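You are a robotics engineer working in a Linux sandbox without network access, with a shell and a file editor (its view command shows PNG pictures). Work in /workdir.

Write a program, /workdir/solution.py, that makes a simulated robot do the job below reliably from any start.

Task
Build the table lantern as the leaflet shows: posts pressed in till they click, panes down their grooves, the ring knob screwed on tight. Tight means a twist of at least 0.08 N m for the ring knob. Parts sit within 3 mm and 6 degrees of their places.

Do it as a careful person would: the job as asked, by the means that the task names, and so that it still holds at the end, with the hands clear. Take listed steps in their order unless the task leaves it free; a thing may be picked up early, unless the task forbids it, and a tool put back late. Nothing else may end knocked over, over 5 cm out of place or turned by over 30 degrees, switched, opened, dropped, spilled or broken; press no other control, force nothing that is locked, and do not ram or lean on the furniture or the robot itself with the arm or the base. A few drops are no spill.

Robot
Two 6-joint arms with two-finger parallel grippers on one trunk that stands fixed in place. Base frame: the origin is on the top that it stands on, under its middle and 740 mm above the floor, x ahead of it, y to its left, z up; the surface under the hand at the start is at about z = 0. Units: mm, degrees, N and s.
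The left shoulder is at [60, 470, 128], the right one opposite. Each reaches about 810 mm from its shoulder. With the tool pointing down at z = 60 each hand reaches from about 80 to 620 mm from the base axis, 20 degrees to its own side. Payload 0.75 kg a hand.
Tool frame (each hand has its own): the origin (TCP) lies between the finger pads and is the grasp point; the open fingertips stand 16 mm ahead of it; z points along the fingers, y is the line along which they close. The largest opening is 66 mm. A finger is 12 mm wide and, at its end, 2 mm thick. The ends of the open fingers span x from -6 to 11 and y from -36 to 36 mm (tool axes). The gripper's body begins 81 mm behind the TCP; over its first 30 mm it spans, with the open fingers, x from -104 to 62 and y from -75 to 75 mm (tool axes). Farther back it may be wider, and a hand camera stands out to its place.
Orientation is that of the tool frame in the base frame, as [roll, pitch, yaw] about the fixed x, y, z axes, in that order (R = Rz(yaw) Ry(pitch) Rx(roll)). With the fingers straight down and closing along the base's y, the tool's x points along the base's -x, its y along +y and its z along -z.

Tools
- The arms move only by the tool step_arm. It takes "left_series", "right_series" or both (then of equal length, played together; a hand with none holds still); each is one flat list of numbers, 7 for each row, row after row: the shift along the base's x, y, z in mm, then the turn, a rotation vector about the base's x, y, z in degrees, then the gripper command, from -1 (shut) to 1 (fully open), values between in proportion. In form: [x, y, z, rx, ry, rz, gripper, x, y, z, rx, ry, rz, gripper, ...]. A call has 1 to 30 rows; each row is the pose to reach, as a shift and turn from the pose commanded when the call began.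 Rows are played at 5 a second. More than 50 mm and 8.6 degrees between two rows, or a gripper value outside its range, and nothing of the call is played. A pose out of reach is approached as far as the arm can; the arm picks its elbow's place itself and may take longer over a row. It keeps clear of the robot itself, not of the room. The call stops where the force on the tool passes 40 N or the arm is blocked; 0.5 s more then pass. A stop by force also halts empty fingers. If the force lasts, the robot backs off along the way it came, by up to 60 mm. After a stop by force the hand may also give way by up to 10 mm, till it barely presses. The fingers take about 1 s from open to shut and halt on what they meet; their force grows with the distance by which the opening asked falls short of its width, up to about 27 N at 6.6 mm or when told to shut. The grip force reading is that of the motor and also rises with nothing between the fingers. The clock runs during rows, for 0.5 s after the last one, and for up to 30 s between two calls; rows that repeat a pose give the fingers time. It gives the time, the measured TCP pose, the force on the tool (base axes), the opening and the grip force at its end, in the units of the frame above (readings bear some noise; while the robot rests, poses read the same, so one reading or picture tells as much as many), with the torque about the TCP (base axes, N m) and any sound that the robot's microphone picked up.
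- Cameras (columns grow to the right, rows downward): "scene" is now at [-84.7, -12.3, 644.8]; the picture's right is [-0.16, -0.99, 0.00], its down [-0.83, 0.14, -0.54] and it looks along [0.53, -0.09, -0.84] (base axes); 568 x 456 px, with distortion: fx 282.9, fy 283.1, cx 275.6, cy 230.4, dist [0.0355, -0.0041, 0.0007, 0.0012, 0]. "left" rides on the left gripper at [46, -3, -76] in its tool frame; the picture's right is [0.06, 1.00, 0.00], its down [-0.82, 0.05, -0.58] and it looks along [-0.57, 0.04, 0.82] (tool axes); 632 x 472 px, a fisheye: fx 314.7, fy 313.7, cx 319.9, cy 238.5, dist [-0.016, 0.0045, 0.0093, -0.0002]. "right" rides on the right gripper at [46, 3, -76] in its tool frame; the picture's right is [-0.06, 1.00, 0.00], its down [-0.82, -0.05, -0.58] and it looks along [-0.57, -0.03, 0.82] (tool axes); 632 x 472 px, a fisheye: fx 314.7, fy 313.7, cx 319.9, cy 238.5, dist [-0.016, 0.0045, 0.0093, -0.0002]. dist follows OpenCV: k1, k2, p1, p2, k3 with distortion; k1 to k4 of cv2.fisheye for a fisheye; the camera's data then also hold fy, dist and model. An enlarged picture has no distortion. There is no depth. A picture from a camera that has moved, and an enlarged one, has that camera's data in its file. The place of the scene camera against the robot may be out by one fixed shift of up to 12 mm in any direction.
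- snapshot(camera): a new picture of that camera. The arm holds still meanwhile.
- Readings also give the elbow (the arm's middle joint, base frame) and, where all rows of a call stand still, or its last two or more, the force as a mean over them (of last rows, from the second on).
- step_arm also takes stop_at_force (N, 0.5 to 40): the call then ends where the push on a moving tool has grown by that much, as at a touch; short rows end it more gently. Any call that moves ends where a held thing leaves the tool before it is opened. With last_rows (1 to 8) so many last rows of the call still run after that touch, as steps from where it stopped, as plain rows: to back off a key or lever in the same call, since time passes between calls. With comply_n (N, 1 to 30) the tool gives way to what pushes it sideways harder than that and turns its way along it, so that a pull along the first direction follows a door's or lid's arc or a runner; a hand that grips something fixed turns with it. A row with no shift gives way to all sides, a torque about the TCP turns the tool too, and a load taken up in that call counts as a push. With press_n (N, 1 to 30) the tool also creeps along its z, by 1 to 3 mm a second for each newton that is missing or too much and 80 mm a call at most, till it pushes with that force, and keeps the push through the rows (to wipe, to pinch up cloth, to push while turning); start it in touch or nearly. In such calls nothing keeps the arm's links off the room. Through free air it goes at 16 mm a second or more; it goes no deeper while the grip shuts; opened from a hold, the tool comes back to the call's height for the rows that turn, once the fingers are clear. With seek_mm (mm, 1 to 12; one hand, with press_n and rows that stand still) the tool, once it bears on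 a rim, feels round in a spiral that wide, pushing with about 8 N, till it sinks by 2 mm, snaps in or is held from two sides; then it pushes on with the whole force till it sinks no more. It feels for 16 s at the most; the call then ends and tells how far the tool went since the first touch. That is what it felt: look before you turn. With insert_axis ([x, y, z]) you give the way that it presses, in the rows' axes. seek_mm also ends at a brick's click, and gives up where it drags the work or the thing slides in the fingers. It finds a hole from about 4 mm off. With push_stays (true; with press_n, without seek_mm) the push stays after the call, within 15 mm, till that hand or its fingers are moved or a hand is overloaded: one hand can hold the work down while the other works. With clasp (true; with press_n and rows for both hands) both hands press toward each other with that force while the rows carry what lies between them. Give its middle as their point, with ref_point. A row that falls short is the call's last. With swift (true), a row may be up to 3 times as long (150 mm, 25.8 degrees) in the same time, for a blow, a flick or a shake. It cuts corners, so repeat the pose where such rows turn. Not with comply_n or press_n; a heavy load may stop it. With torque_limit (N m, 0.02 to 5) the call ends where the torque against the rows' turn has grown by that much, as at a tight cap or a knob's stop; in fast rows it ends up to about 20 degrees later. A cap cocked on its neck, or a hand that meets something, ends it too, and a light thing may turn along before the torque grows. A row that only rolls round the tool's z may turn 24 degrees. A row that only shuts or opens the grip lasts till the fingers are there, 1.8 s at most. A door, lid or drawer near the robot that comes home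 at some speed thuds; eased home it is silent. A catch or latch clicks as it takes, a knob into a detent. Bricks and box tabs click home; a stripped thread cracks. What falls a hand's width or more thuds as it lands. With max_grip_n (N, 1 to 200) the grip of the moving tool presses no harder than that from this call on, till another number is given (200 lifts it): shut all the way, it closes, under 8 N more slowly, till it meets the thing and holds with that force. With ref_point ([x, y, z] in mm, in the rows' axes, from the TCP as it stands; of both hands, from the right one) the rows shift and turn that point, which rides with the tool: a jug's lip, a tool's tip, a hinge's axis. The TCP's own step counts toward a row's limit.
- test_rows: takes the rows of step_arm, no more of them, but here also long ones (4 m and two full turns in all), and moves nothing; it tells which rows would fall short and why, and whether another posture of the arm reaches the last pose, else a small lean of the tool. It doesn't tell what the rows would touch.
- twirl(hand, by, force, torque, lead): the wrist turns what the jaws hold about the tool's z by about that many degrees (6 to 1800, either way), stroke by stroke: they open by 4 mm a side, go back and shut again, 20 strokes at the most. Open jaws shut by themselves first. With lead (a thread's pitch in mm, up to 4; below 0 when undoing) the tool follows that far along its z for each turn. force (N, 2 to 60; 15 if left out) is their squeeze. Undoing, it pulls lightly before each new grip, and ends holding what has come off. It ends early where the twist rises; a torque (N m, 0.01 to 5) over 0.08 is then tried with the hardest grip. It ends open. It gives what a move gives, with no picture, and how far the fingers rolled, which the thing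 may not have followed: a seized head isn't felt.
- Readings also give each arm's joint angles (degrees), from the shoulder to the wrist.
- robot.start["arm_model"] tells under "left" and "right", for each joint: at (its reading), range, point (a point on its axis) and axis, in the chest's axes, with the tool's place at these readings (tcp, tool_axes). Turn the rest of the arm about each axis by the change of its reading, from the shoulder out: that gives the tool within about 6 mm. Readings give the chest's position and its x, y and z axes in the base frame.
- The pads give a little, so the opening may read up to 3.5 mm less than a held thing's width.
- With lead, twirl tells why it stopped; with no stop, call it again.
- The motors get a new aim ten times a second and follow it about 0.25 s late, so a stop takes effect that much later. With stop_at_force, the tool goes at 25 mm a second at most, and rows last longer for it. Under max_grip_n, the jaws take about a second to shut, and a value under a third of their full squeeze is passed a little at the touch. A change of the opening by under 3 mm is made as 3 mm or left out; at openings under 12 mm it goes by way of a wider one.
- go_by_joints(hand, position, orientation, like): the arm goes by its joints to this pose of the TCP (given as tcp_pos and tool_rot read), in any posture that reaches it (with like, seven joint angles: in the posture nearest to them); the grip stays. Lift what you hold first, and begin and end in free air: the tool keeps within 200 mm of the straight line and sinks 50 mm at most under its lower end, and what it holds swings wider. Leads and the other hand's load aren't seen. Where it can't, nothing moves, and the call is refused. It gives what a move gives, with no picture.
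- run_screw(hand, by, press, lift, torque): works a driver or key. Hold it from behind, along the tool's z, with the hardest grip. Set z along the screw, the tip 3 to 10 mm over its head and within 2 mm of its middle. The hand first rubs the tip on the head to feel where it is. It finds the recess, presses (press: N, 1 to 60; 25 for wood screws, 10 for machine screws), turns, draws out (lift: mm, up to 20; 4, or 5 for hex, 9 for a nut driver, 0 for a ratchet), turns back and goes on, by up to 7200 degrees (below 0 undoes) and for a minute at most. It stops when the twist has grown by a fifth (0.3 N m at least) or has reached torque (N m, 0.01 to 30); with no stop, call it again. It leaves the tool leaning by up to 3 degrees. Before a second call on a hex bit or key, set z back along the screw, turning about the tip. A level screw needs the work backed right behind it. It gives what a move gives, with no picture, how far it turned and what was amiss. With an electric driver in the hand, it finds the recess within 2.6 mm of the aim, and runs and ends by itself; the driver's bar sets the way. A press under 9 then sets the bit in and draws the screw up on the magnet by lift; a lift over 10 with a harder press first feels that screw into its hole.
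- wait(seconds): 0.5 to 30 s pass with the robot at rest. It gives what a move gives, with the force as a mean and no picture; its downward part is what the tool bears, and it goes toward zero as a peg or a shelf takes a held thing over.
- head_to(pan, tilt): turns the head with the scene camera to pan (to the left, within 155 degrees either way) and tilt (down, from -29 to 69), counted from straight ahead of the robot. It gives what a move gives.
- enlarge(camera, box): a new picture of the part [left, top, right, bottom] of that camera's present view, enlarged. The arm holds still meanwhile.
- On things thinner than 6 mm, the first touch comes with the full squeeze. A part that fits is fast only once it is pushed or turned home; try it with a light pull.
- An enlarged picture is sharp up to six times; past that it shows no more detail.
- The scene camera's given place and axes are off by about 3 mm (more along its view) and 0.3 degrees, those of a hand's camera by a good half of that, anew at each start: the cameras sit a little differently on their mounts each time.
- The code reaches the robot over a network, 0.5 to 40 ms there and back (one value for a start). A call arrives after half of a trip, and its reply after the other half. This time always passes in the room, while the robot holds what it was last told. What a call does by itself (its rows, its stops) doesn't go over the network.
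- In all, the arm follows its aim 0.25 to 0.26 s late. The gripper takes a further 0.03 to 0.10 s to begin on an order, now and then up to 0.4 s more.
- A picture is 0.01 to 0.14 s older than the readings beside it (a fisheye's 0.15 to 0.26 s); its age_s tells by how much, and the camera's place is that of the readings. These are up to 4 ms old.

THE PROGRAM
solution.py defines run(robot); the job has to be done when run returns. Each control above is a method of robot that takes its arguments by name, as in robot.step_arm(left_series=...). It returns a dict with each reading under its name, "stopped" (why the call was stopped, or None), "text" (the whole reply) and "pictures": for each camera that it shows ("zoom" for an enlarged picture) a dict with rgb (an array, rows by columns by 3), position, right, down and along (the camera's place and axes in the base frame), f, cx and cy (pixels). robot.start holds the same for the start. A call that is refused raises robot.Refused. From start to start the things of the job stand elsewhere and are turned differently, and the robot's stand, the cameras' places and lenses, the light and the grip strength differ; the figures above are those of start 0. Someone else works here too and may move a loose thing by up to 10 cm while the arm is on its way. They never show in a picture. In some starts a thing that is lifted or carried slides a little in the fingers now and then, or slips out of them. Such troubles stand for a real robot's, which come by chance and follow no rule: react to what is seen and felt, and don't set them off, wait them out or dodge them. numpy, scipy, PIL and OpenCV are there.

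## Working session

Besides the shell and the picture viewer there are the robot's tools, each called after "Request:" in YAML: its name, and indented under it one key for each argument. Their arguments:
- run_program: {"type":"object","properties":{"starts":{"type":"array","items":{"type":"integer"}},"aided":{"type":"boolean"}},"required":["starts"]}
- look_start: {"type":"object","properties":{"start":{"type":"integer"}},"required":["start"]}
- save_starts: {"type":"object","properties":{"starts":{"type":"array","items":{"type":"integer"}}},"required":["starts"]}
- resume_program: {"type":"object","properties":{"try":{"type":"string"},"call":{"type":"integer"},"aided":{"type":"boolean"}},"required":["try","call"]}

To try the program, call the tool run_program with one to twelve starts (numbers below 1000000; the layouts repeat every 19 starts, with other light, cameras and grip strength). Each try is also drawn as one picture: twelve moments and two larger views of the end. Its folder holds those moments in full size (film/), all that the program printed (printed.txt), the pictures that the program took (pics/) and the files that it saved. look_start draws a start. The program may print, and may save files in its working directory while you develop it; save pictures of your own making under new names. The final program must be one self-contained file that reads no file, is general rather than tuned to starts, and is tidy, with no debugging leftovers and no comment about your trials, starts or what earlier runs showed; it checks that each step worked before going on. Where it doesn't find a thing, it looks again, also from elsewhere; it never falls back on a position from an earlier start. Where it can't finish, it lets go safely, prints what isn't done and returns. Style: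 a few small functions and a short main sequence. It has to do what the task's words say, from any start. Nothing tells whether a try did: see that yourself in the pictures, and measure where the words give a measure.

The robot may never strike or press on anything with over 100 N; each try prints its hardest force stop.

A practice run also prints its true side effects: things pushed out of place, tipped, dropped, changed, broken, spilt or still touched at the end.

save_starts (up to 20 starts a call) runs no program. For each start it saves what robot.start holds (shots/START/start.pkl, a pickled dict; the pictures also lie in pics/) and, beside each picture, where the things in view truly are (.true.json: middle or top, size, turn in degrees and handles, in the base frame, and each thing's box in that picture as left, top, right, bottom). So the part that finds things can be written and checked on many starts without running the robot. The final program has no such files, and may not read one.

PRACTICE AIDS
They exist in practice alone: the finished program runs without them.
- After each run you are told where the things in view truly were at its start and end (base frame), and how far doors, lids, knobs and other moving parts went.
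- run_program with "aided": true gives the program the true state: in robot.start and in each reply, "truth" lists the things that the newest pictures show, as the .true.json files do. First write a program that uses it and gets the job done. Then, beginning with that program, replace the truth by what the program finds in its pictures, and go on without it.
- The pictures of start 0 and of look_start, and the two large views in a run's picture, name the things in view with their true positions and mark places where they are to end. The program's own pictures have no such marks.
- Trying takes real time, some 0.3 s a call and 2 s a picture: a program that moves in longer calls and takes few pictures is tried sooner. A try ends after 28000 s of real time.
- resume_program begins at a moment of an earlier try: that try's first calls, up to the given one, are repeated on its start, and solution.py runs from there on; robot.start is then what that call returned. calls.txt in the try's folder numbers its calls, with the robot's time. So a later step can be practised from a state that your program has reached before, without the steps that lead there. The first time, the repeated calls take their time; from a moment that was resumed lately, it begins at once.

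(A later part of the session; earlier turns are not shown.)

```bash
cd /workdir && cat src/d_kin.py src/e_world.py src/f_arm.py
```

```text
# ---------------------------------------------------------------- kinematics

def spins(axis, degrees):
    """Turns about the y (1) or z (2) axis by each of the angles."""
    c, s = np.cos(np.radians(degrees)), np.sin(np.radians(degrees))
    i, j = (axis + 1) % 3, (axis + 2) % 3
    T = np.tile(np.eye(4), (*np.shape(degrees), 1, 1))
    T[..., i, i], T[..., j, j], T[..., j, i], T[..., i, j] = c, c, s, -s
    return T


class Linkage:
    """One arm's joints: waist, shoulder, elbow, forearm roll, wrist pitch and wrist roll."""
    AXES = 2, 1, 1, 2, 1, 2
    USED = [0, 1, 3, 4, 5, 6]

    def __init__(self, model, chest):
        shoulder, elbow, wrist = np.array(model['point'])[[1, 3, 5]]
        mirror = model['axis'][0][2]
        self.signs = np.array([mirror, 1, 1, mirror, 1, mirror])
        self.shoulder = shoulder + chest
        self.upper, self.fore, self.hand = norm(elbow - shoulder), norm(wrist - elbow), norm(model['tcp'] - wrist)
        ahead = (elbow - shoulder) @ np.cross(model['axis'][1], [0, 0, 1])
        self.crank = np.degrees(np.arctan2(ahead, (elbow - shoulder)[2])) - model['at'][1]
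        self.low, self.high = np.array(model['range'])[self.USED].T
        self.links = [shift(*self.shoulder), np.eye(4), shift(*(turn(y=self.crank) @ shift(z=self.upper))[:3, 3]),
                      shift(z=self.fore), np.eye(4), np.eye(4)]

    def frames(self, q):
        """The frame after each joint, and the tool's, for one set of angles or many."""
        T, frames = np.eye(4), []
        for link, axis, angle in zip(self.links, self.AXES, np.moveaxis(q, -1, 0)):
            T = T @ link @ spins(axis, angle)
            frames.append(T)
        return frames + [T @ shift(z=self.hand)]

    def tool(self, q):
        return self.frames(q)[-1]

    def angles(self, T):
        """The angles for one tool pose or many; nan where the arm is too short."""
        x, y, z = np.moveaxis(T[..., :3, 3] - self.hand * T[..., :3, 2] - self.shoulder, -1, 0)
        cosine = (x * x + y * y + z * z - self.upper ** 2 - self.fore ** 2) / (2 * self.upper * self.fore)
        bend = np.arccos(np.where(np.abs(cosine) < 1, cosine, np.nan))
        lean = np.arctan2(np.hypot(x, y), z) - np.arctan2(self.fore * np.sin(bend), self.upper + self.fore * cosine)
        waist, lean, bend = np.degrees([np.arctan2(y, x), lean, bend])
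        W = spins(1, -lean - bend) @ spins(2, -waist) @ T
        wrist = np.degrees([np.arctan2(W[..., 1, 2], W[..., 0, 2]), np.arccos(W[..., 2, 2].clip(-1, 1)),
                            np.arctan2(W[..., 2, 1], -W[..., 2, 0])])
        return np.stack([waist, lean - self.crank, bend + self.crank, *wrist], -1)

    def loads(self, q):
        """A measure of the arm's own weight on each joint."""
        *frames, tool = self.frames(q)
        masses = (2, frames[2][:3, 3], 0.4), (3, frames[3][:3, 3], 0.5), (6, apply(tool, [0, 0, -110]), 0.9)
        return np.array([sum(m * np.cross(F[:3, axis], F[:3, 3] - p)[2] for link, p, m in masses if j < link) / 500
                         for j, (F, axis) in enumerate(zip(frames, self.AXES))])

    def slopes(self, q):
        """The tool's twist, in its own frame, for one degree of each joint."""
        *frames, tool = self.frames(q)
        return np.array([carry(inv(tool) @ F)[:, 3 + axis] for F, axis in zip(frames, self.AXES)]).T



# ---------------------------------------------------------------- what is known of all poses

class Node:
    """A frame that rides on a parent frame. The belief holds the covariance of its error."""

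    def __init__(self, belief, parent, local, cov):
        self.belief, self.parent, self.local = belief, parent, local
        self.at = slice(len(belief.cov), len(belief.cov) + len(cov))
        belief.cov = block_diag(belief.cov, cov)
        belief.nodes.append(self)

    @property
    def pose(self):
        return self.local if self.parent is None else self.parent.pose @ self.local

    def own_slopes(self):
        return np.eye(6)

    def slopes(self):
        """This frame's twist for a change of each of the belief's unknowns."""
        J = np.zeros((6, len(self.belief.cov))) if self.parent is None else carry(inv(self.local)) @ self.parent.slopes()
        J[:, self.at] = self.own_slopes()
        return J

    def correct(self, step):
        self.local = self.local @ pose_of(step)

    def doubt(self, cov):
        self.belief.cov[self.at, self.at] += cov

    def put(self, parent, local, cov):
        """Forgets what was known of this frame."""
        self.parent, self.local = parent, local
        self.belief.cov[self.at] = self.belief.cov[:, self.at] = 0
        self.doubt(cov)

    def attach(self, parent):
        """Lets it ride on another frame from where it is now."""
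        A = np.eye(len(self.belief.cov))
        self.local, A[self.at] = self.belief.relate(parent, self)
        self.parent, self.belief.cov = parent, A @ self.belief.cov @ A.T


class Joints(Node):
    """An arm's linkage, whose true angles differ from the readings by errors that depend on the posture."""

    def __init__(self, belief, linkage):
        spreads = np.repeat([1.3, 0.4, 0.4, 0.6], 6)
        super().__init__(belief, None, np.eye(4), np.diag(spreads ** 2))
        self.linkage, self.errors, self.reading, self.q = linkage, np.zeros(len(spreads)), None, None

    def terms(self, q):
        terms = np.ones(6), np.sin(np.radians(q)), np.cos(np.radians(q)), self.linkage.loads(q)
        return np.hstack([np.diag(t) for t in terms])

    def reading_at(self, q):
        return q - self.terms(q - self.q + self.reading) @ self.errors

    def own_slopes(self):
        return self.linkage.slopes(self.q) @ self.terms(self.reading)

    def correct(self, step=0.0):
        self.errors = self.errors + step
        self.q = self.reading + self.terms(self.reading) @ self.errors
        self.local = self.linkage.tool(self.q)


class Belief:
    """A Kalman filter over the poses of the arms, the cameras and the things."""

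    def __init__(self):
        self.nodes, self.cov = [], np.zeros((0, 0))

    def things(self):
        return [node for node in self.nodes if isinstance(node, Thing)]

    def relate(self, a, b):
        """The pose of b on a (None: the base frame), and its slopes."""
        if a is None:
            return b.pose, b.slopes()
        T = inv(a.pose) @ b.pose
        return T, b.slopes() - carry(inv(T)) @ a.slopes()

    def error(self, a, b):
        """The covariance of b's pose on a."""
        J = self.relate(a, b)[1]
        return J @ self.cov @ J.T

    def learn(self, a, b, measured, sureness):
        """Takes in a measured pose of b on a, with its inverse covariance."""
        total = np.zeros(len(self.cov))
        for _ in range(3):
            T, J = self.relate(a, b)
            gain = self.cov @ J.T @ np.linalg.solve(np.eye(6) + sureness @ J @ self.cov @ J.T, sureness)
            step = gain @ (twist_of(inv(T) @ measured) + J @ total) - total
            total += step
            for node in self.nodes:
                node.correct(step[node.at])
        cov = self.cov - gain @ J @ self.cov
        self.cov = (cov + cov.T) / 2


class Thing(Node):
    def __init__(self, belief, name, shape, parent=None, local=np.eye(4), cov=np.zeros((6, 6))):
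        super().__init__(belief, parent, local, cov)
        self.name, self.shape = name, shape

    def family(self):
        """Itself and the things that ride on it."""
        return [self] + [t for child in self.belief.things() if child.parent is self for t in child.family()]

    def slack(self):
        """The covariance of the twist by which it may have moved unseen."""
        return spread(1, 1)

    def whole(self):
        """Its shape with all that rides on it, but for what is transparent."""
        S = Shape()
        for thing in self.family():
            if thing is self or thing.shape.solids:
                S.add(thing.shape, inv(self.pose) @ thing.pose)
        return S


def camera_pose(picture):
    T = shift(*picture['position'])
    T[:3, :3] = Rotation.from_matrix(np.array([picture[k] for k in ('right', 'down', 'along')]).T).as_matrix()
    return T


def stitched(tiles, f):
    """One picture of focal length f, put together from enlarged pictures of one camera."""
    starts = [-np.array([t['cx'], t['cy']]) * f / t['f'] for t in tiles]
    low = np.min(starts, 0)
    size = np.max([s + np.multiply(t['rgb'].shape[1::-1], f / t['f']) for s, t in zip(starts, tiles)], 0) - low
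    rgb = np.zeros((int(size[1]), int(size[0]), 3), np.uint8)
    for start, t in zip(starts, tiles):
        move = np.c_[np.eye(2) * f / t['f'], start - low]
        cv2.warpAffine(t['rgb'], move, rgb.shape[1::-1], rgb, borderMode=cv2.BORDER_TRANSPARENT)
    return dict(rgb=rgb, f=f, cx=-low[0], cy=-low[1])


FOUND = 0.5     # the share of a thing's edges that a picture must show


class Camera(Node):
    def __init__(self, belief, robot, name, parent, local, cov):
        super().__init__(belief, parent, local, cov)
        self.robot, self.name, self.data = robot, name, robot.start['pictures'][name]

    def view(self, points, f=0):
        """An enlarged picture of these points (None if they are out of sight), of focal length f if one is given."""
        p, size = apply(inv(self.pose), points), self.data['rgb'].shape[1::-1]
        off = np.hypot(p[:, 0], p[:, 1]) + 1e-9
        angle = np.arctan2(off, p[:, 2])
        radius = self.data['f'] * (angle if self.parent else np.tan(angle))
        pixels = (p[:, :2] * (radius / off)[:, None] + [self.data['cx'], self.data['cy']])[angle < 0.95]
        low, high = np.clip([pixels.min(0, initial=1e4), pixels.max(0, initial=0)], 0, size)
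        if min(high - low) < 8:
            return None
        counts = np.ceil((high - low) / size * f / self.data['f']).clip(1).astype(int)
        boxes = [np.clip(low + (high - low) * np.add(cell, [[0], [1]]) / counts + [[-8], [8]], 0, size)
                 for cell in np.ndindex(*counts)]
        tiles = [self.robot.enlarge(camera=self.name, box=box.astype(int).ravel().tolist())['pictures']['zoom']
                 for box in boxes]
        if self.parent:
            self.parent.track(camera_pose(tiles[0]) @ inv(self.parent.mount), self.parent.joints.reading)
        return View(stitched(tiles, f) if f else tiles[0], self.pose)

    def others(self, thing):
        return [(t.shape, t.pose) for t in self.belief.things() if t not in thing.family()]

    def see(self, view, thing):
        """Fits the thing, with what rides on it, to the view and learns from that; tells whether it was found."""
        view.pose, shape = self.pose, thing.whole()
        cov = 3 * self.belief.error(self, thing) + spread(0.3, 0.2)
        found = fit(view, shape, thing.pose, cov, self.others(thing))
        if 0 < found.score < 0.75:
            moved = fit(view, shape, thing.pose, cov + thing.slack(), self.others(thing))
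            if moved.score > max(found.score + 0.12, FOUND + 0.05):
                thing.doubt(thing.slack())
                found = moved
        return self.learn(thing, found)

    def learn(self, thing, found):
        if found.score >= FOUND:
            self.belief.learn(self, thing, inv(self.pose) @ found.pose, found.sureness / 12)
        return found.score >= FOUND

    def discover(self, view, part):
        """Searches the whole view for a part that rests on the table; tells whether it was found."""
        view.pose = self.pose
        rest, found = search(view, part.whole(), part.kind.rests, self.others(part))
        if found.score < part.kind.likeness:
            return False
        part.put(None, rest, turned(rest, spread([10, 10, 0.2], [0.1, 0.1, 6])))
        return self.learn(part, found)

    def look(self, *things):
        """Looks at the things in one picture; tells for each whether it was found."""
        points = []
        for thing in things:
            unsure = 2.5 * np.sqrt(np.diag(self.belief.error(self, thing))[:3]) + 6
            points += [apply(thing.pose, thing.whole().points[::8] + unsure * corner)
                       for corner in itertools.product((-1, 1), repeat=3)]
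        view = self.view(np.vstack(points))
        return [view is not None and self.see(view, thing) for thing in things]


# ---------------------------------------------------------------- moving an arm

PLAY = np.array([0.35, 0.17, 0.43, 0.08, 0.08, 0.26])   # degrees by which each moving joint trails its aim,
DRAG = np.array([0, 0.38, 0, 0, 0, 0])                  # more of that for each unit of load,
SAG = np.array([0, 0.82, 0.53, 0.5, 0.5, 0])            # and degrees by which it gives way to that load
SWAY = spread(1.2, 0.3)                                 # the tool's error beyond the joints' errors
PER_DEGREE = np.array([8, 9, 6, 3, 3.5, 1.5])           # mm that the hand travels for a degree of each joint
STIFFNESS = np.array([3.8, 3.8, 3.2, 1.7, 1.7, 1.7])    # N m for each degree that a joint is short of its aim
SHOULDER, ROLL = np.eye(6)[[1, 5]]


class Hand(Thing):
    """One arm's tool frame, with its camera, and the moves that make up for the joints' friction."""

    def __init__(self, belief, robot, side):
        self.robot, self.linkage = robot, Linkage(robot.start['arm_model'][side], np.array([0, 0, 128.0]))
        self.joints = Joints(belief, self.linkage)
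        super().__init__(belief, side, None, self.joints, np.eye(4), SWAY)
        self.heard = ''
        self.note(robot.start)
        self.mount = inv(self.read) @ camera_pose(robot.start['pictures'][side])
        self.camera = Camera(belief, robot, side, self, self.mount, spread(1.7, 0.2))
        self.opening, self.other = 66.0, None
        self.lose_aim()

    @property
    def q(self):
        return self.joints.q

    @property
    def load(self):
        return next((thing for thing in self.belief.things() if thing.parent is self), None)

    def lose_aim(self):
        """For when the robot has changed the commanded pose by itself."""
        self.bias = np.zeros(6)
        self.aim, self.aim_known = self.aim_for(self.joints.reading, 0), False

    def aim_for(self, reading, way):
        """What to command so that joints that move this way (1 or -1) come to rest at these readings."""
        load = self.linkage.loads(reading)
        return reading + self.bias - SAG * load + way * (PLAY + DRAG * np.abs(load))

    def find_aim(self):
        """In free air: commands the present pose outright, so that later rows start from a known pose."""
        if not self.aim_known:
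            self.lose_aim()
            T = self.linkage.tool(self.aim)
            turned = Rotation.from_matrix(T[:3, :3]).as_euler('xyz', degrees=True)
            with contextlib.suppress(self.robot.Refused):
                self.note(self.robot.go_by_joints(hand=self.name, position=T[:3, 3].tolist(), orientation=turned.tolist(),
                                                  like=self.reply[self.name + '_joint angles']))
                self.aim_known = True

    def note(self, reply):
        """Takes in the readings of a reply."""
        self.reply, self.gap = reply, reply[self.name + '_finger_gap']
        self.shape = hand_shape(round(self.gap, 1))
        self.heard += reply.get('text', '').partition('heard:')[2].partition('\n')[0]
        read = shift(*reply[self.name + '_tcp_pos'])
        read[:3, :3] = Rotation.from_euler('xyz', reply[self.name + '_tool_rot'], degrees=True).as_matrix()
        self.track(read, np.array(reply[self.name + '_joint angles'])[Linkage.USED] * self.linkage.signs)

    def track(self, read, reading):
        """Takes in the tool's pose as the motors read it, given joint readings near it."""
        self.read = read
        J, miss = self.linkage.slopes(reading), twist_of(inv(self.linkage.tool(reading)) @ self.read)
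        reading = reading + J.T @ np.linalg.solve(J @ J.T + spread(1.5, 1), miss)
        if self.joints.reading is not None:
            kept = np.exp(-norm((reading - self.joints.reading) * PER_DEGREE) / 400)
            self.local = pose_of(kept * twist_of(self.local))
            self.belief.cov[self.at] *= kept
            self.belief.cov[:, self.at] *= kept
            self.doubt((1 - kept ** 2) * SWAY)
        self.joints.reading = reading
        self.joints.correct()

    def angles(self, T):
        return self.linkage.angles(T @ inv(self.local))

    def pose_at(self, q):
        return self.linkage.tool(q) @ self.local

    def spare(self, q):
        """Degrees left to the nearest joint limit, those of a nearly straight elbow counting less."""
        inward = self.linkage.signs[0]
        low = np.array([min(76.5 * inward, -62 * inward), -100, 20, -170, 10, -172])
        high = np.array([max(76.5 * inward, -62 * inward), 68, 145, 170, 124, 172])
        reading = q - self.q + self.joints.reading
        return np.nan_to_num(np.minimum((reading - low) * [1, 1, 0.25, 1, 1, 1], high - reading).min(-1), nan=-99)

    def follow(self, path, hold=1, free=True):
        """Plays true joint angles row by row. In free air it learns how far the arm sags from its aim."""
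        at, aim, aims, used = self.joints.reading, self.aim, [], False
        for q in path:
            reading = self.joints.reading_at(q)
            moves = np.abs(reading - at) * PER_DEGREE > 0.25
            aim = np.where(moves, self.aim_for(reading, np.sign(reading - at)), aim)
            at, used = np.where(moves, reading, at), used | moves
            aims.append(aim)
        self.play(aims + aims[-1:] * hold)
        if free and self.aim_known:
            self.bias = np.clip(self.bias + 0.4 * used * (at - self.joints.reading).clip(-1, 1), -2, 2)

    def play(self, aims):
        """Commands these joint angles, with rows in between where the steps are long."""
        steps, aims = itertools.pairwise([self.aim, *aims]), []
        for a, b in steps:
            way = twist_of(inv(self.linkage.tool(a)) @ self.linkage.tool(b))
            turning = norm(way[3:]) / (8 if (a != b)[:5].any() else 23)
            aims += list(np.linspace(a, b, int(max(norm(way[:3]) / 46, turning)) + 2)[1:])
        for first in range(0, len(aims), 30):
            start, rows = self.linkage.tool(self.aim), []
            for self.aim in aims[first:first + 30]:
                T = self.linkage.tool(self.aim)
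                rows += [*(T - start)[:3, 3], *twist_of(T @ inv(start))[3:], self.opening / 33 - 1]
            try:
                self.note(self.robot.step_arm(**{self.name + '_series': [float(x) for x in rows]}))
            except self.robot.Refused as refusal:
                self.lose_aim()
                raise Trouble(f'a move of the {self.name} arm was refused: {refusal}')
            if self.reply['stopped'] or 'out of reach' in self.reply['text']:
                self.lose_aim()
            if self.reply['stopped']:
                raise Trouble(f'the {self.name} arm was {self.reply["stopped"]}')

    def swing(self, postures):
        """Goes through the postures by the joints."""
        path = []
        for a, b in itertools.pairwise([self.q, *postures]):
            ways = np.array([self.linkage.slopes(q) @ (b - a) for q in np.linspace(a, b, 5)])
            rows = int(max(norm(ways[:, :3], axis=1).max() / 36, norm(ways[:, 3:], axis=1).max() / 6.5)) + 1
            path += [*np.linspace(a, b, rows + 1)[1:], b]
        self.follow(path, 2)

    def straight(self, start, end, pace):
        """The postures along the straight way between two tool poses, pace mm apart."""
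        way = twist_of(inv(start) @ end)
        rows = int(max(norm(way[:3]), 3 * norm(way[3:])) / pace) + 1
        path = self.angles(np.array([between(start, end, (i + 1) / rows) for i in range(rows)]))
        if self.spare(path).min() < -2:
            raise Trouble(f'the {self.name} arm cannot reach')
        return path

    def line(self, T, pace=10.0, **how):
        self.follow(self.straight(self.pose, T, pace), **how)

    def settle(self, T, point, within=0.8, tries=5):
        """In free air, takes this point of the tool frame to where it is at the pose T. The big joints
        stick and slip by millimetres, so the wrist takes out what is left sideways."""
        for _ in range(tries):
            miss, twist = apply(T, point) - apply(self.pose, point), twist_of(T @ inv(self.pose))[3:]
            if norm(miss[:2]) > 4 or abs(miss[2]) > 2 or norm(twist[:2]) > 0.9:
                self.line(T)
            elif norm(miss[:2]) > within or abs(twist[2]) > 0.5:
                J = carry(shift(*-apply(self.pose, point)) @ self.pose) @ self.linkage.slopes(self.q)
                weight = np.array([1, 1, 0.2, 0.5, 0.5, 1.2])
                step = np.linalg.lstsq(weight[:, None] * J[:, 3:], weight * np.r_[miss, twist], rcond=None)[0]
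                self.follow([self.q + np.r_[0, 0, 0, step]])
            else:
                break

    def lean(self, newtons, point):
        """The change of aim with which this point of the tool frame bears down that much harder."""
        J = carry(shift(*-apply(self.pose, point)) @ self.pose) @ self.linkage.slopes(self.q)
        return -np.degrees(J[2] * newtons / 1000) / STIFFNESS

    def grip(self, opening):
        self.opening = opening
        self.play([self.aim] * 3)

    def relax(self, extra=0.0):
        """Centres each joint's aim in its friction, so that the arm has no urge to creep."""
        self.play([self.aim_for(self.joints.reading, 0) + extra])

    def spin(self, degrees):
        """Rolls the tool about its own axis."""
        self.play([self.aim + ROLL * degrees])
```

```bash
cd /workdir && cat src/g_plan.py src/h_parts.py
```

```text
# ---------------------------------------------------------------- keeping clear

def robot_shape():
    """The table top, the camera mast and the feet of the arms."""
    S = Shape().box(2000, -500, 0).box(45, 0, 40).box((80, 30), 0, 750, -55)
    for y in (470, -470):
        S.box(95, 0, 25, 60, y).box(60, 0, 165, 60, y)
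    return S


def box_points(shape):
    """Points along the edges of a shape's boxes."""
    points = []
    for middle, half in shape.boxes:
        grid = np.array(list(itertools.product(*(np.linspace(-1, 1, int(h / 12) + 2) for h in half))))
        points.append(apply(middle, grid[(np.abs(grid) == 1).sum(1) > 1] * half))
    return np.vstack(points)


def boxes_of(placed):
    """The boxes of these pairs of a shape and its pose."""
    return [(T @ middle, half) for shape, T in placed for middle, half in shape.boxes]


def box_gaps(points, boxes):
    """Each point's distance to the nearest box."""
    least = np.full(points.shape[:-1], 1e3, np.float32)
    for middle, half in boxes:
        beyond = np.abs(apply(inv(middle).astype(np.float32), points.astype(np.float32))) - half.astype(np.float32)
        outside = np.maximum(beyond, 0)
        deepest = np.maximum(np.maximum(beyond[..., 0], beyond[..., 1]), beyond[..., 2])
        least = np.minimum(least, np.where(deepest > 0, np.sqrt(np.einsum('...i,...i', outside, outside)), deepest))
    return least


def arm_balls(hand, q, balls):
    """Centres and radii of these balls of the tool frame, followed by seven along the arm's links."""
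    frames = hand.linkage.frames(q)
    shoulder, elbow, wrist = (frames[i][..., None, :3, 3] for i in (1, 2, 4))
    links = [a + np.array(shares)[:, None] * (b - a) for a, b, shares in
             ((shoulder, elbow, [0.5, 0.75, 1]), (elbow, wrist, [0.2, 0.4, 0.6, 0.8]))]
    centres = np.concatenate([apply(frames[-1] @ hand.local, balls[:, :3]), *links], -2)
    return centres, np.r_[balls[:, 3], 35, 35, 45, 30, 30, 32, 32]


def clearance(hand, q, balls=None, ignore=()):
    """For each posture, the least distance (mm) from the arm to everything else. Without balls that stand
    for the gripper, it counts as it is now, with its load."""
    if balls is None:
        carried = [apply(t.local, box_points(t.shape)) for t in hand.family()[1:]]
        balls = np.vstack([hand_balls(hand.gap), *(np.c_[points, 0 * points[:, 0]] for points in carried)])
    centres, radii = arm_balls(hand, q, balls)
    boxes = boxes_of((t.shape, t.pose) for t in hand.belief.things() if t.parent is not hand and t not in ignore)
    gaps = [box_gaps(centres, boxes) - radii]
    far = np.r_[np.abs(balls[:, 2] + 175) > 40, [False] * 7]
    for mine, theirs, their_radii in ((far, centres[..., -7:, :], radii[-7:] - 25),
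                                      (slice(None), *arm_balls(hand.other, hand.other.q, hand_balls(hand.other.gap)[::2]))):
        apart = norm(centres[..., mine, None, :] - theirs[..., None, :, :], axis=-1)
        gaps.append((apart - their_radii).min(-1) - radii[mine])
    return np.concatenate(gaps, -1).min(-1)


def travel(hand, goal):
    """Takes the arm to a posture by a way that keeps clear of everything."""
    hand.find_aim()
    ends = np.array([hand.q, goal])
    room = clearance(hand, ends) - 1
    random = np.random.default_rng(0)
    stops = hand.q + random.random((200, 1)) * (goal - hand.q)
    stops += random.normal([0, -15, -10, 0, 0, 0], [15, 15, 20, 15, 20, 15], stops.shape) * random.random((200, 1)) * 1.5
    stops = np.vstack([ends, ends + [0, -8, 0, 0, 0, 0], stops])
    stops = np.vstack([ends, stops[2:][(hand.spare(stops[2:]) > 2) & (clearance(hand, stops[2:]) > 25)]])
    length = cdist(stops * PER_DEGREE, stops * PER_DEGREE)
    cost = length + 60

    @functools.cache
    def clear(i, j):
        q = np.linspace(stops[i], stops[j], int(length[i, j] / 12) + 2)
        needed = (room + 0.15 * cdist(q * PER_DEGREE, ends * PER_DEGREE)).min(1).clip(max=25)
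        return (clearance(hand, q) >= needed).all()

    while clear.cache_info().currsize < 1500:
        before, way = dijkstra(cost, indices=1, return_predecessors=True)[1], [0]
        if before[0] < 0:
            break
        while way[-1] != 1:
            way.append(before[way[-1]])
        blocked = [(i, j) for i, j in zip(way, way[1:]) if not clear(i, j)]
        if not blocked:
            return hand.swing(stops[way[1:]])
        for i, j in blocked:
            cost[i, j] = cost[j, i] = np.inf
    raise Trouble(f'no clear way for the {hand.name} arm')


# ---------------------------------------------------------------- how each part is taken and put in

PAD = 3.6, 0, 11    # the middle of the pads in the tool frame


def holds(point, yaws, tilts, pad=PAD):
    """Tool poses on a part that have the pads at this point of it."""
    return np.array([shift(*point) @ turn(z=yaw) @ turn(y=180 + tilt) @ shift(*np.negative(pad))
                     for yaw in yaws for tilt in tilts])


def either(first, last, step=5):
    return [side * angle for side in (1, -1) for angle in range(first, last + 1, step)]


def turns(yaws, T=np.eye(4)):
    return np.array([turn(z=yaw) @ T for yaw in yaws])


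class Grip:
    """A way to hold a part: its width there, the fingers' opening and way before and after, and the tool's poses."""

    def __init__(self, width, opening, depth, *poses):
        self.width, self.opening, self.depth, self.holds = width, opening, depth, np.vstack(poses)
        self.balls = np.vstack([hand_balls(opening), hand_balls(width)])


@dataclasses.dataclass(eq=False)
class Kind:
    name: str
    shape: Shape
    rests: list         # the poses in which it may rest on the table
    grips: tuple = ()   # it is put in with the last of them
    turns: tuple = (0,)  # the turns about its z that leave it the same
    clear: float = 0.0  # its height over its place when it first meets what takes it,
    entry: float = 0.0  # and when it has to be lined up best
    foot: float = 0.0   # the height of its leading end in its own frame
    likeness: float = 0.63  # the share of its edges that a search of the whole table must find


TILTS = range(-60, 61, 5)
SQUARELY = turns(range(0, 90, 6))
KNOB_LYING = shift(0, 5.8, 8) @ turn(x=105.5) @ shift(z=-23)    # with the middle of its ring over the origin
LEAFLET = Kind('leaflet', leaflet_shape(), turns(range(-112, -67, 2)))
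POST_BOARD = Kind('post board', board_shape((100, 35), 21, 4.8), turns(range(-180, 0, 5)))
PANE_BOARD = Kind('pane board', board_shape((100, 60), 25, (2.25, 46.6)), turns(range(-180, 0, 5)))
BASE = Kind('base', base_shape(), SQUARELY, [Grip(48, 66, 30, holds((0, 0, 31), range(0, 360, 15), range(-30, 31, 10)))])
CANDLE = Kind('candle', candle_shape(), [np.eye(4), *turns(range(0, 180, 10), shift(-35, 0, 20) @ turn(y=90))],
              [Grip(40, 60, 45, holds((0, 0, 20), range(0, 360, 30), either(70, 130, 15))),
               Grip(40, 56, 45, holds((0, 0, 52), range(0, 360, 30), range(-60, 61, 10)))], range(0, 360, 30), 10, 10)
POST = Kind('post', post_shape(), turns(range(0, 360, 6), shift(-55, 0, 8) @ turn(y=90)),
            [Grip(16, 36, 45, holds((0, 0, 45), QUARTERS, either(30, 130, 10))),
             Grip(16, 36, 65, holds((0, 0, 80), QUARTERS, TILTS))], QUARTERS, 13.5, 13.5, -14)
PANE = Kind('pane', pane_shape(), turns(range(0, 180, 4), shift(0, 57, 1.5) @ turn(x=90)),
            [Grip(3, 24, 50, *(turn(z=yaw) @ holds((32, 0, 80), (0,), range(0, 70, 5)) @ turn(z=roll)
                               for yaw in (0, 180) for roll in (0, 180))),
             Grip(3, 24, 50, holds((0, 0, 84), (0, 180), range(-25, 26, 5)), holds((0, 0, 101), (0, 180), either(30, 40)),
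                  *(turn(z=yaw) @ holds((15, 0, 101), (0,), range(20, 50, 5)) @ turn(z=roll)
                    for yaw in (0, 180) for roll in (0, 180)))], (0, 180), 125, 114)
FRAME = Kind('top frame', frame_shape(), SQUARELY,
             [Grip(21, 42, 30, *(turn(z=a) @ holds((0, 50.5, 7.5), (0, 180), TILTS) for a in QUARTERS))], QUARTERS, 9, 9)
ROOF = Kind('roof', roof_shape(), SQUARELY, [Grip(34, 56, 40, holds((0, 0, 55), QUARTERS, TILTS))], QUARTERS, 8, 8)
KNOB = Kind('ring knob', knob_shape(), [*turns(range(0, 360, 15), KNOB_LYING), *turns(range(0, 180, 15))],
            [Grip(32, 48, 40, *(inv(KNOB_LYING) @ holds((0, 0, 6.4), np.arange(-36, 37, 12) + yaw, range(-48, 49, 8), (3.6, 0, 12.7))
                                for yaw in (90, 270))),
             Grip(24, 42, 40, holds((0, 0, 5), 180 + np.array(either(66, 114, 8)), either(100, 150, 10), (3.6, 0, 9))),
             Grip(6, 30, 15, holds((0, 0, 27.8), (0, 180), (0,), (0, 0, 4.5)))], range(0, 360, 20), 9, 9, likeness=0.5)


NOWHERE = shift(z=5000)


class Part(Thing):
    """A thing of the job. Till it is found it counts as being far above the table."""

    def __init__(self, belief, kind, parent=None, local=NOWHERE, cov=spread(1, 1)):
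        super().__init__(belief, kind.name, kind.shape, parent, local, cov)
        self.kind, self.hold = kind, None
        self.haunts = []    # the slots and seats, as pairs of a thing and a pose on it, into which it may have dropped
        self.started = False    # whether it is on its thread

    def leave(self, parent, local, cov):
        """Notes that it is out of the fingers, and where."""
        self.hold = None
        self.put(parent, local, cov)

    def lose(self):
        self.leave(None, NOWHERE, spread(1, 1))

    def in_fingers(self, mm, degrees):
        """The covariance of the held part's twist for these errors in the tool frame, at the pads."""
        A = carry(inv(self.local) @ shift(*PAD))
        return A @ spread(mm, degrees) @ A.T

    def slack(self):
        if isinstance(self.parent, Hand):
            return self.in_fingers([5, 0.1, 5], [0.1, 6, 0.1])
        return turned(self.pose, spread(2.5, 2.5) if self.parent else spread([12, 12, 0.1], [0.1, 0.1, 8]))


# ---------------------------------------------------------------- choosing hands and holds

Hold = collections.namedtuple('Hold', 'hand grip pose')
Way = collections.namedtuple('Way', 'cost part holds')


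def effort(hand, poses, margin=1):
    """How awkward these tool poses are, summed over the first axis; infinite where one is out of reach."""
    q = hand.angles(poses)
    spare = hand.spare(q)
    cost = 4 / (spare.clip(0) + 2) + 3 * (1 + poses[..., 2, 2]) + ((60 - q[..., 2]).clip(0) / 40) ** 2
    return np.where(spare > margin, cost + (q[..., 3] / 100) ** 2 + (q[..., 5] / 300) ** 2, np.inf).sum(0)


def crowding(room, least):
    return np.where(room > least, 8 / (np.maximum(room, least) - least + 3), np.inf)


def strain(hand, grip, poses, ignore, extra=0.0):
    """The effort of these tool poses, and more where the hand comes near other things."""
    cost = effort(hand, poses) + extra
    easiest = np.argsort(cost)[:min(250, np.isfinite(cost).sum())]
    room = np.zeros(len(cost))
    room[easiest] = clearance(hand, hand.angles(poses[:, easiest]), grip.balls, ignore).min(0)
    return cost + crowding(room, 0.5)


def taking(grip, at):
    """The tool's poses before, at and after the grip."""
    return np.array([at @ shift(z=-grip.depth - 15), at, shift(z=40) @ at])


def leaving(kind, at):
    """The tool's poses before, at and after a part is put in."""
    return np.array([shift(z=kind.clear + 5) @ at, at, at @ shift(z=-kind.grips[-1].depth)])


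@functools.cache
def passing(kind):
    """The cost of passing a part from each of its holds to each other one."""
    fingers = np.vstack([apply(grip.holds, grip.balls[:, :3]) for grip in kind.grips]).astype(np.float32)
    radii, room = kind.grips[0].balls[:, 3], []
    for grip in kind.grips:
        shape = hand_shape(grip.width, grip.opening - grip.width)
        for T in inv(grip.holds).astype(np.float32):
            room.append((shape.gaps(fingers.reshape(-1, 3) @ T[:3, :3].T + T[:3, 3]).reshape(-1, len(radii)) - radii).min(1))
    return 6 + 2 * crowding(np.minimum(room, np.transpose(room)), 2)


def ways_to_hold(hands, part, gone=()):
    """For each hand and each hold with which the part can be put in, the easiest way to get it so."""
    options = [(grip, pose) for grip in part.kind.grips for pose in grip.holds]
    count, found = len(part.kind.grips[-1].holds), {hand: [] for hand in hands}
    for hand in hands:
        if part.hold:
            costs = np.where([hand is part.hold.hand and (pose == part.hold.pose).all() for _, pose in options], 0, np.inf)
        else:
            costs = np.concatenate([strain(hand, grip, taking(grip, part.pose @ grip.holds), [part, *gone])
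                                    for grip in part.kind.grips])
        chains = [[Hold(hand, *option)] for option in options]
        for _ in range(3):
            found[hand].append([Way(cost, part, chain) for cost, chain in zip(costs, chains)][-count:])
            hand, costs = hand.other, costs[:, None] + passing(part.kind)
            chains = [chains[i] + [Hold(hand, *option)] for i, option in zip(costs.argmin(0), options)]
            costs = costs.min(0)
    return [min(ways, key=lambda way: way.cost) for hand in hands for ways in zip(*found[hand])]


def choose(hands, parts, place):
    """The easiest way to bring one of these like parts to a place, and the place, turned as suits that way."""
    kind, best = parts[0].kind, (np.inf, None, None)
    ways = [min(ways, key=lambda way: way.cost) for ways in zip(*(ways_to_hold(hands, part) for part in parts))]
    for hand in hands:
        options = [(w, place @ T) for w in ways if w.holds[-1].hand is hand and w.cost < np.inf for T in turns(kind.turns)]
        if options:
            poses = leaving(kind, np.array([T @ w.holds[-1].pose for w, T in options]))
            costs = strain(hand, kind.grips[-1], poses, parts, [w.cost for w, _ in options])
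            if costs.min() < best[0]:
                best = costs.min(), *options[costs.argmin()]
    if best[0] == np.inf:
        raise Trouble(f'no hand can bring the {kind.name} to its place')
    return best[1:]


def choose_site(hands, base, steps):
    """The pose on the table, with a clear way to it, at which the lantern is easiest to build."""
    here = shift(*base.pose[:2, 3]) @ turn(z=yaw_of(base.pose))
    sites = np.array([here] + [shift(x, y) @ turn(z=yaw_of(here) + a) for x in range(140, 400, 10)
                               for y in range(-120, 150, 10) for a in range(-45, 45, 10)])
    boxes = boxes_of((t.shape, t.pose) for t in base.belief.things() if t is not base)[1:]
    rim = np.linspace(square(66, 12), np.roll(square(66, 12), 1, 0), 8).reshape(-1, 3)
    room = box_gaps(apply(sites, rim), boxes).min(1)
    room[0] = max(room[0], 11)
    sites, cost = sites[room > 10], 40 / room[room > 10] + 4 * (sites != here).any((1, 2))[room > 10]
    all_parts = list(dict.fromkeys(part for parts, _ in steps for part in parts))
    ways = {part: ways_to_hold(hands, part, [base, *(p for p in all_parts[:i] if p.kind is not part.kind)])
            for i, part in enumerate(all_parts)}
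    for (parts, place), kept in zip(reversed(steps), np.geomspace(1500, 60, len(steps)).astype(int)):
        kind, least = parts[0].kind, np.full((len(parts), len(sites)), np.inf)
        for alike in zip(*(ways[part] for part in parts)):
            getting, (hand, _, hold) = np.array([[way.cost] for way in alike]), alike[0].holds[-1]
            if (getting < np.minimum(least, 40)).any():
                at = sites[:, None] @ place @ turns(kind.turns[:4]) @ hold
                least = np.minimum(least, getting + effort(hand, leaving(kind, at), 2.5).min(1))
        cost = cost + np.where(least.min(0) < np.inf, least.clip(max=40).mean(0), np.inf)
        order = np.argsort(cost)[:kept]
        sites, cost = sites[order], cost[order]
        DBG.append((kind.name, least[:, order[0]], np.isfinite(cost).sum(), sites[0, :2, 3]))
    for site in sites[np.isfinite(cost)]:
        if box_gaps(apply(np.array([between(here, site, s) for s in np.linspace(0.2, 1, 12)]), rim), boxes).min() > 6:
            return site
    raise Trouble('there is no place for the lantern that the hands reach')
```

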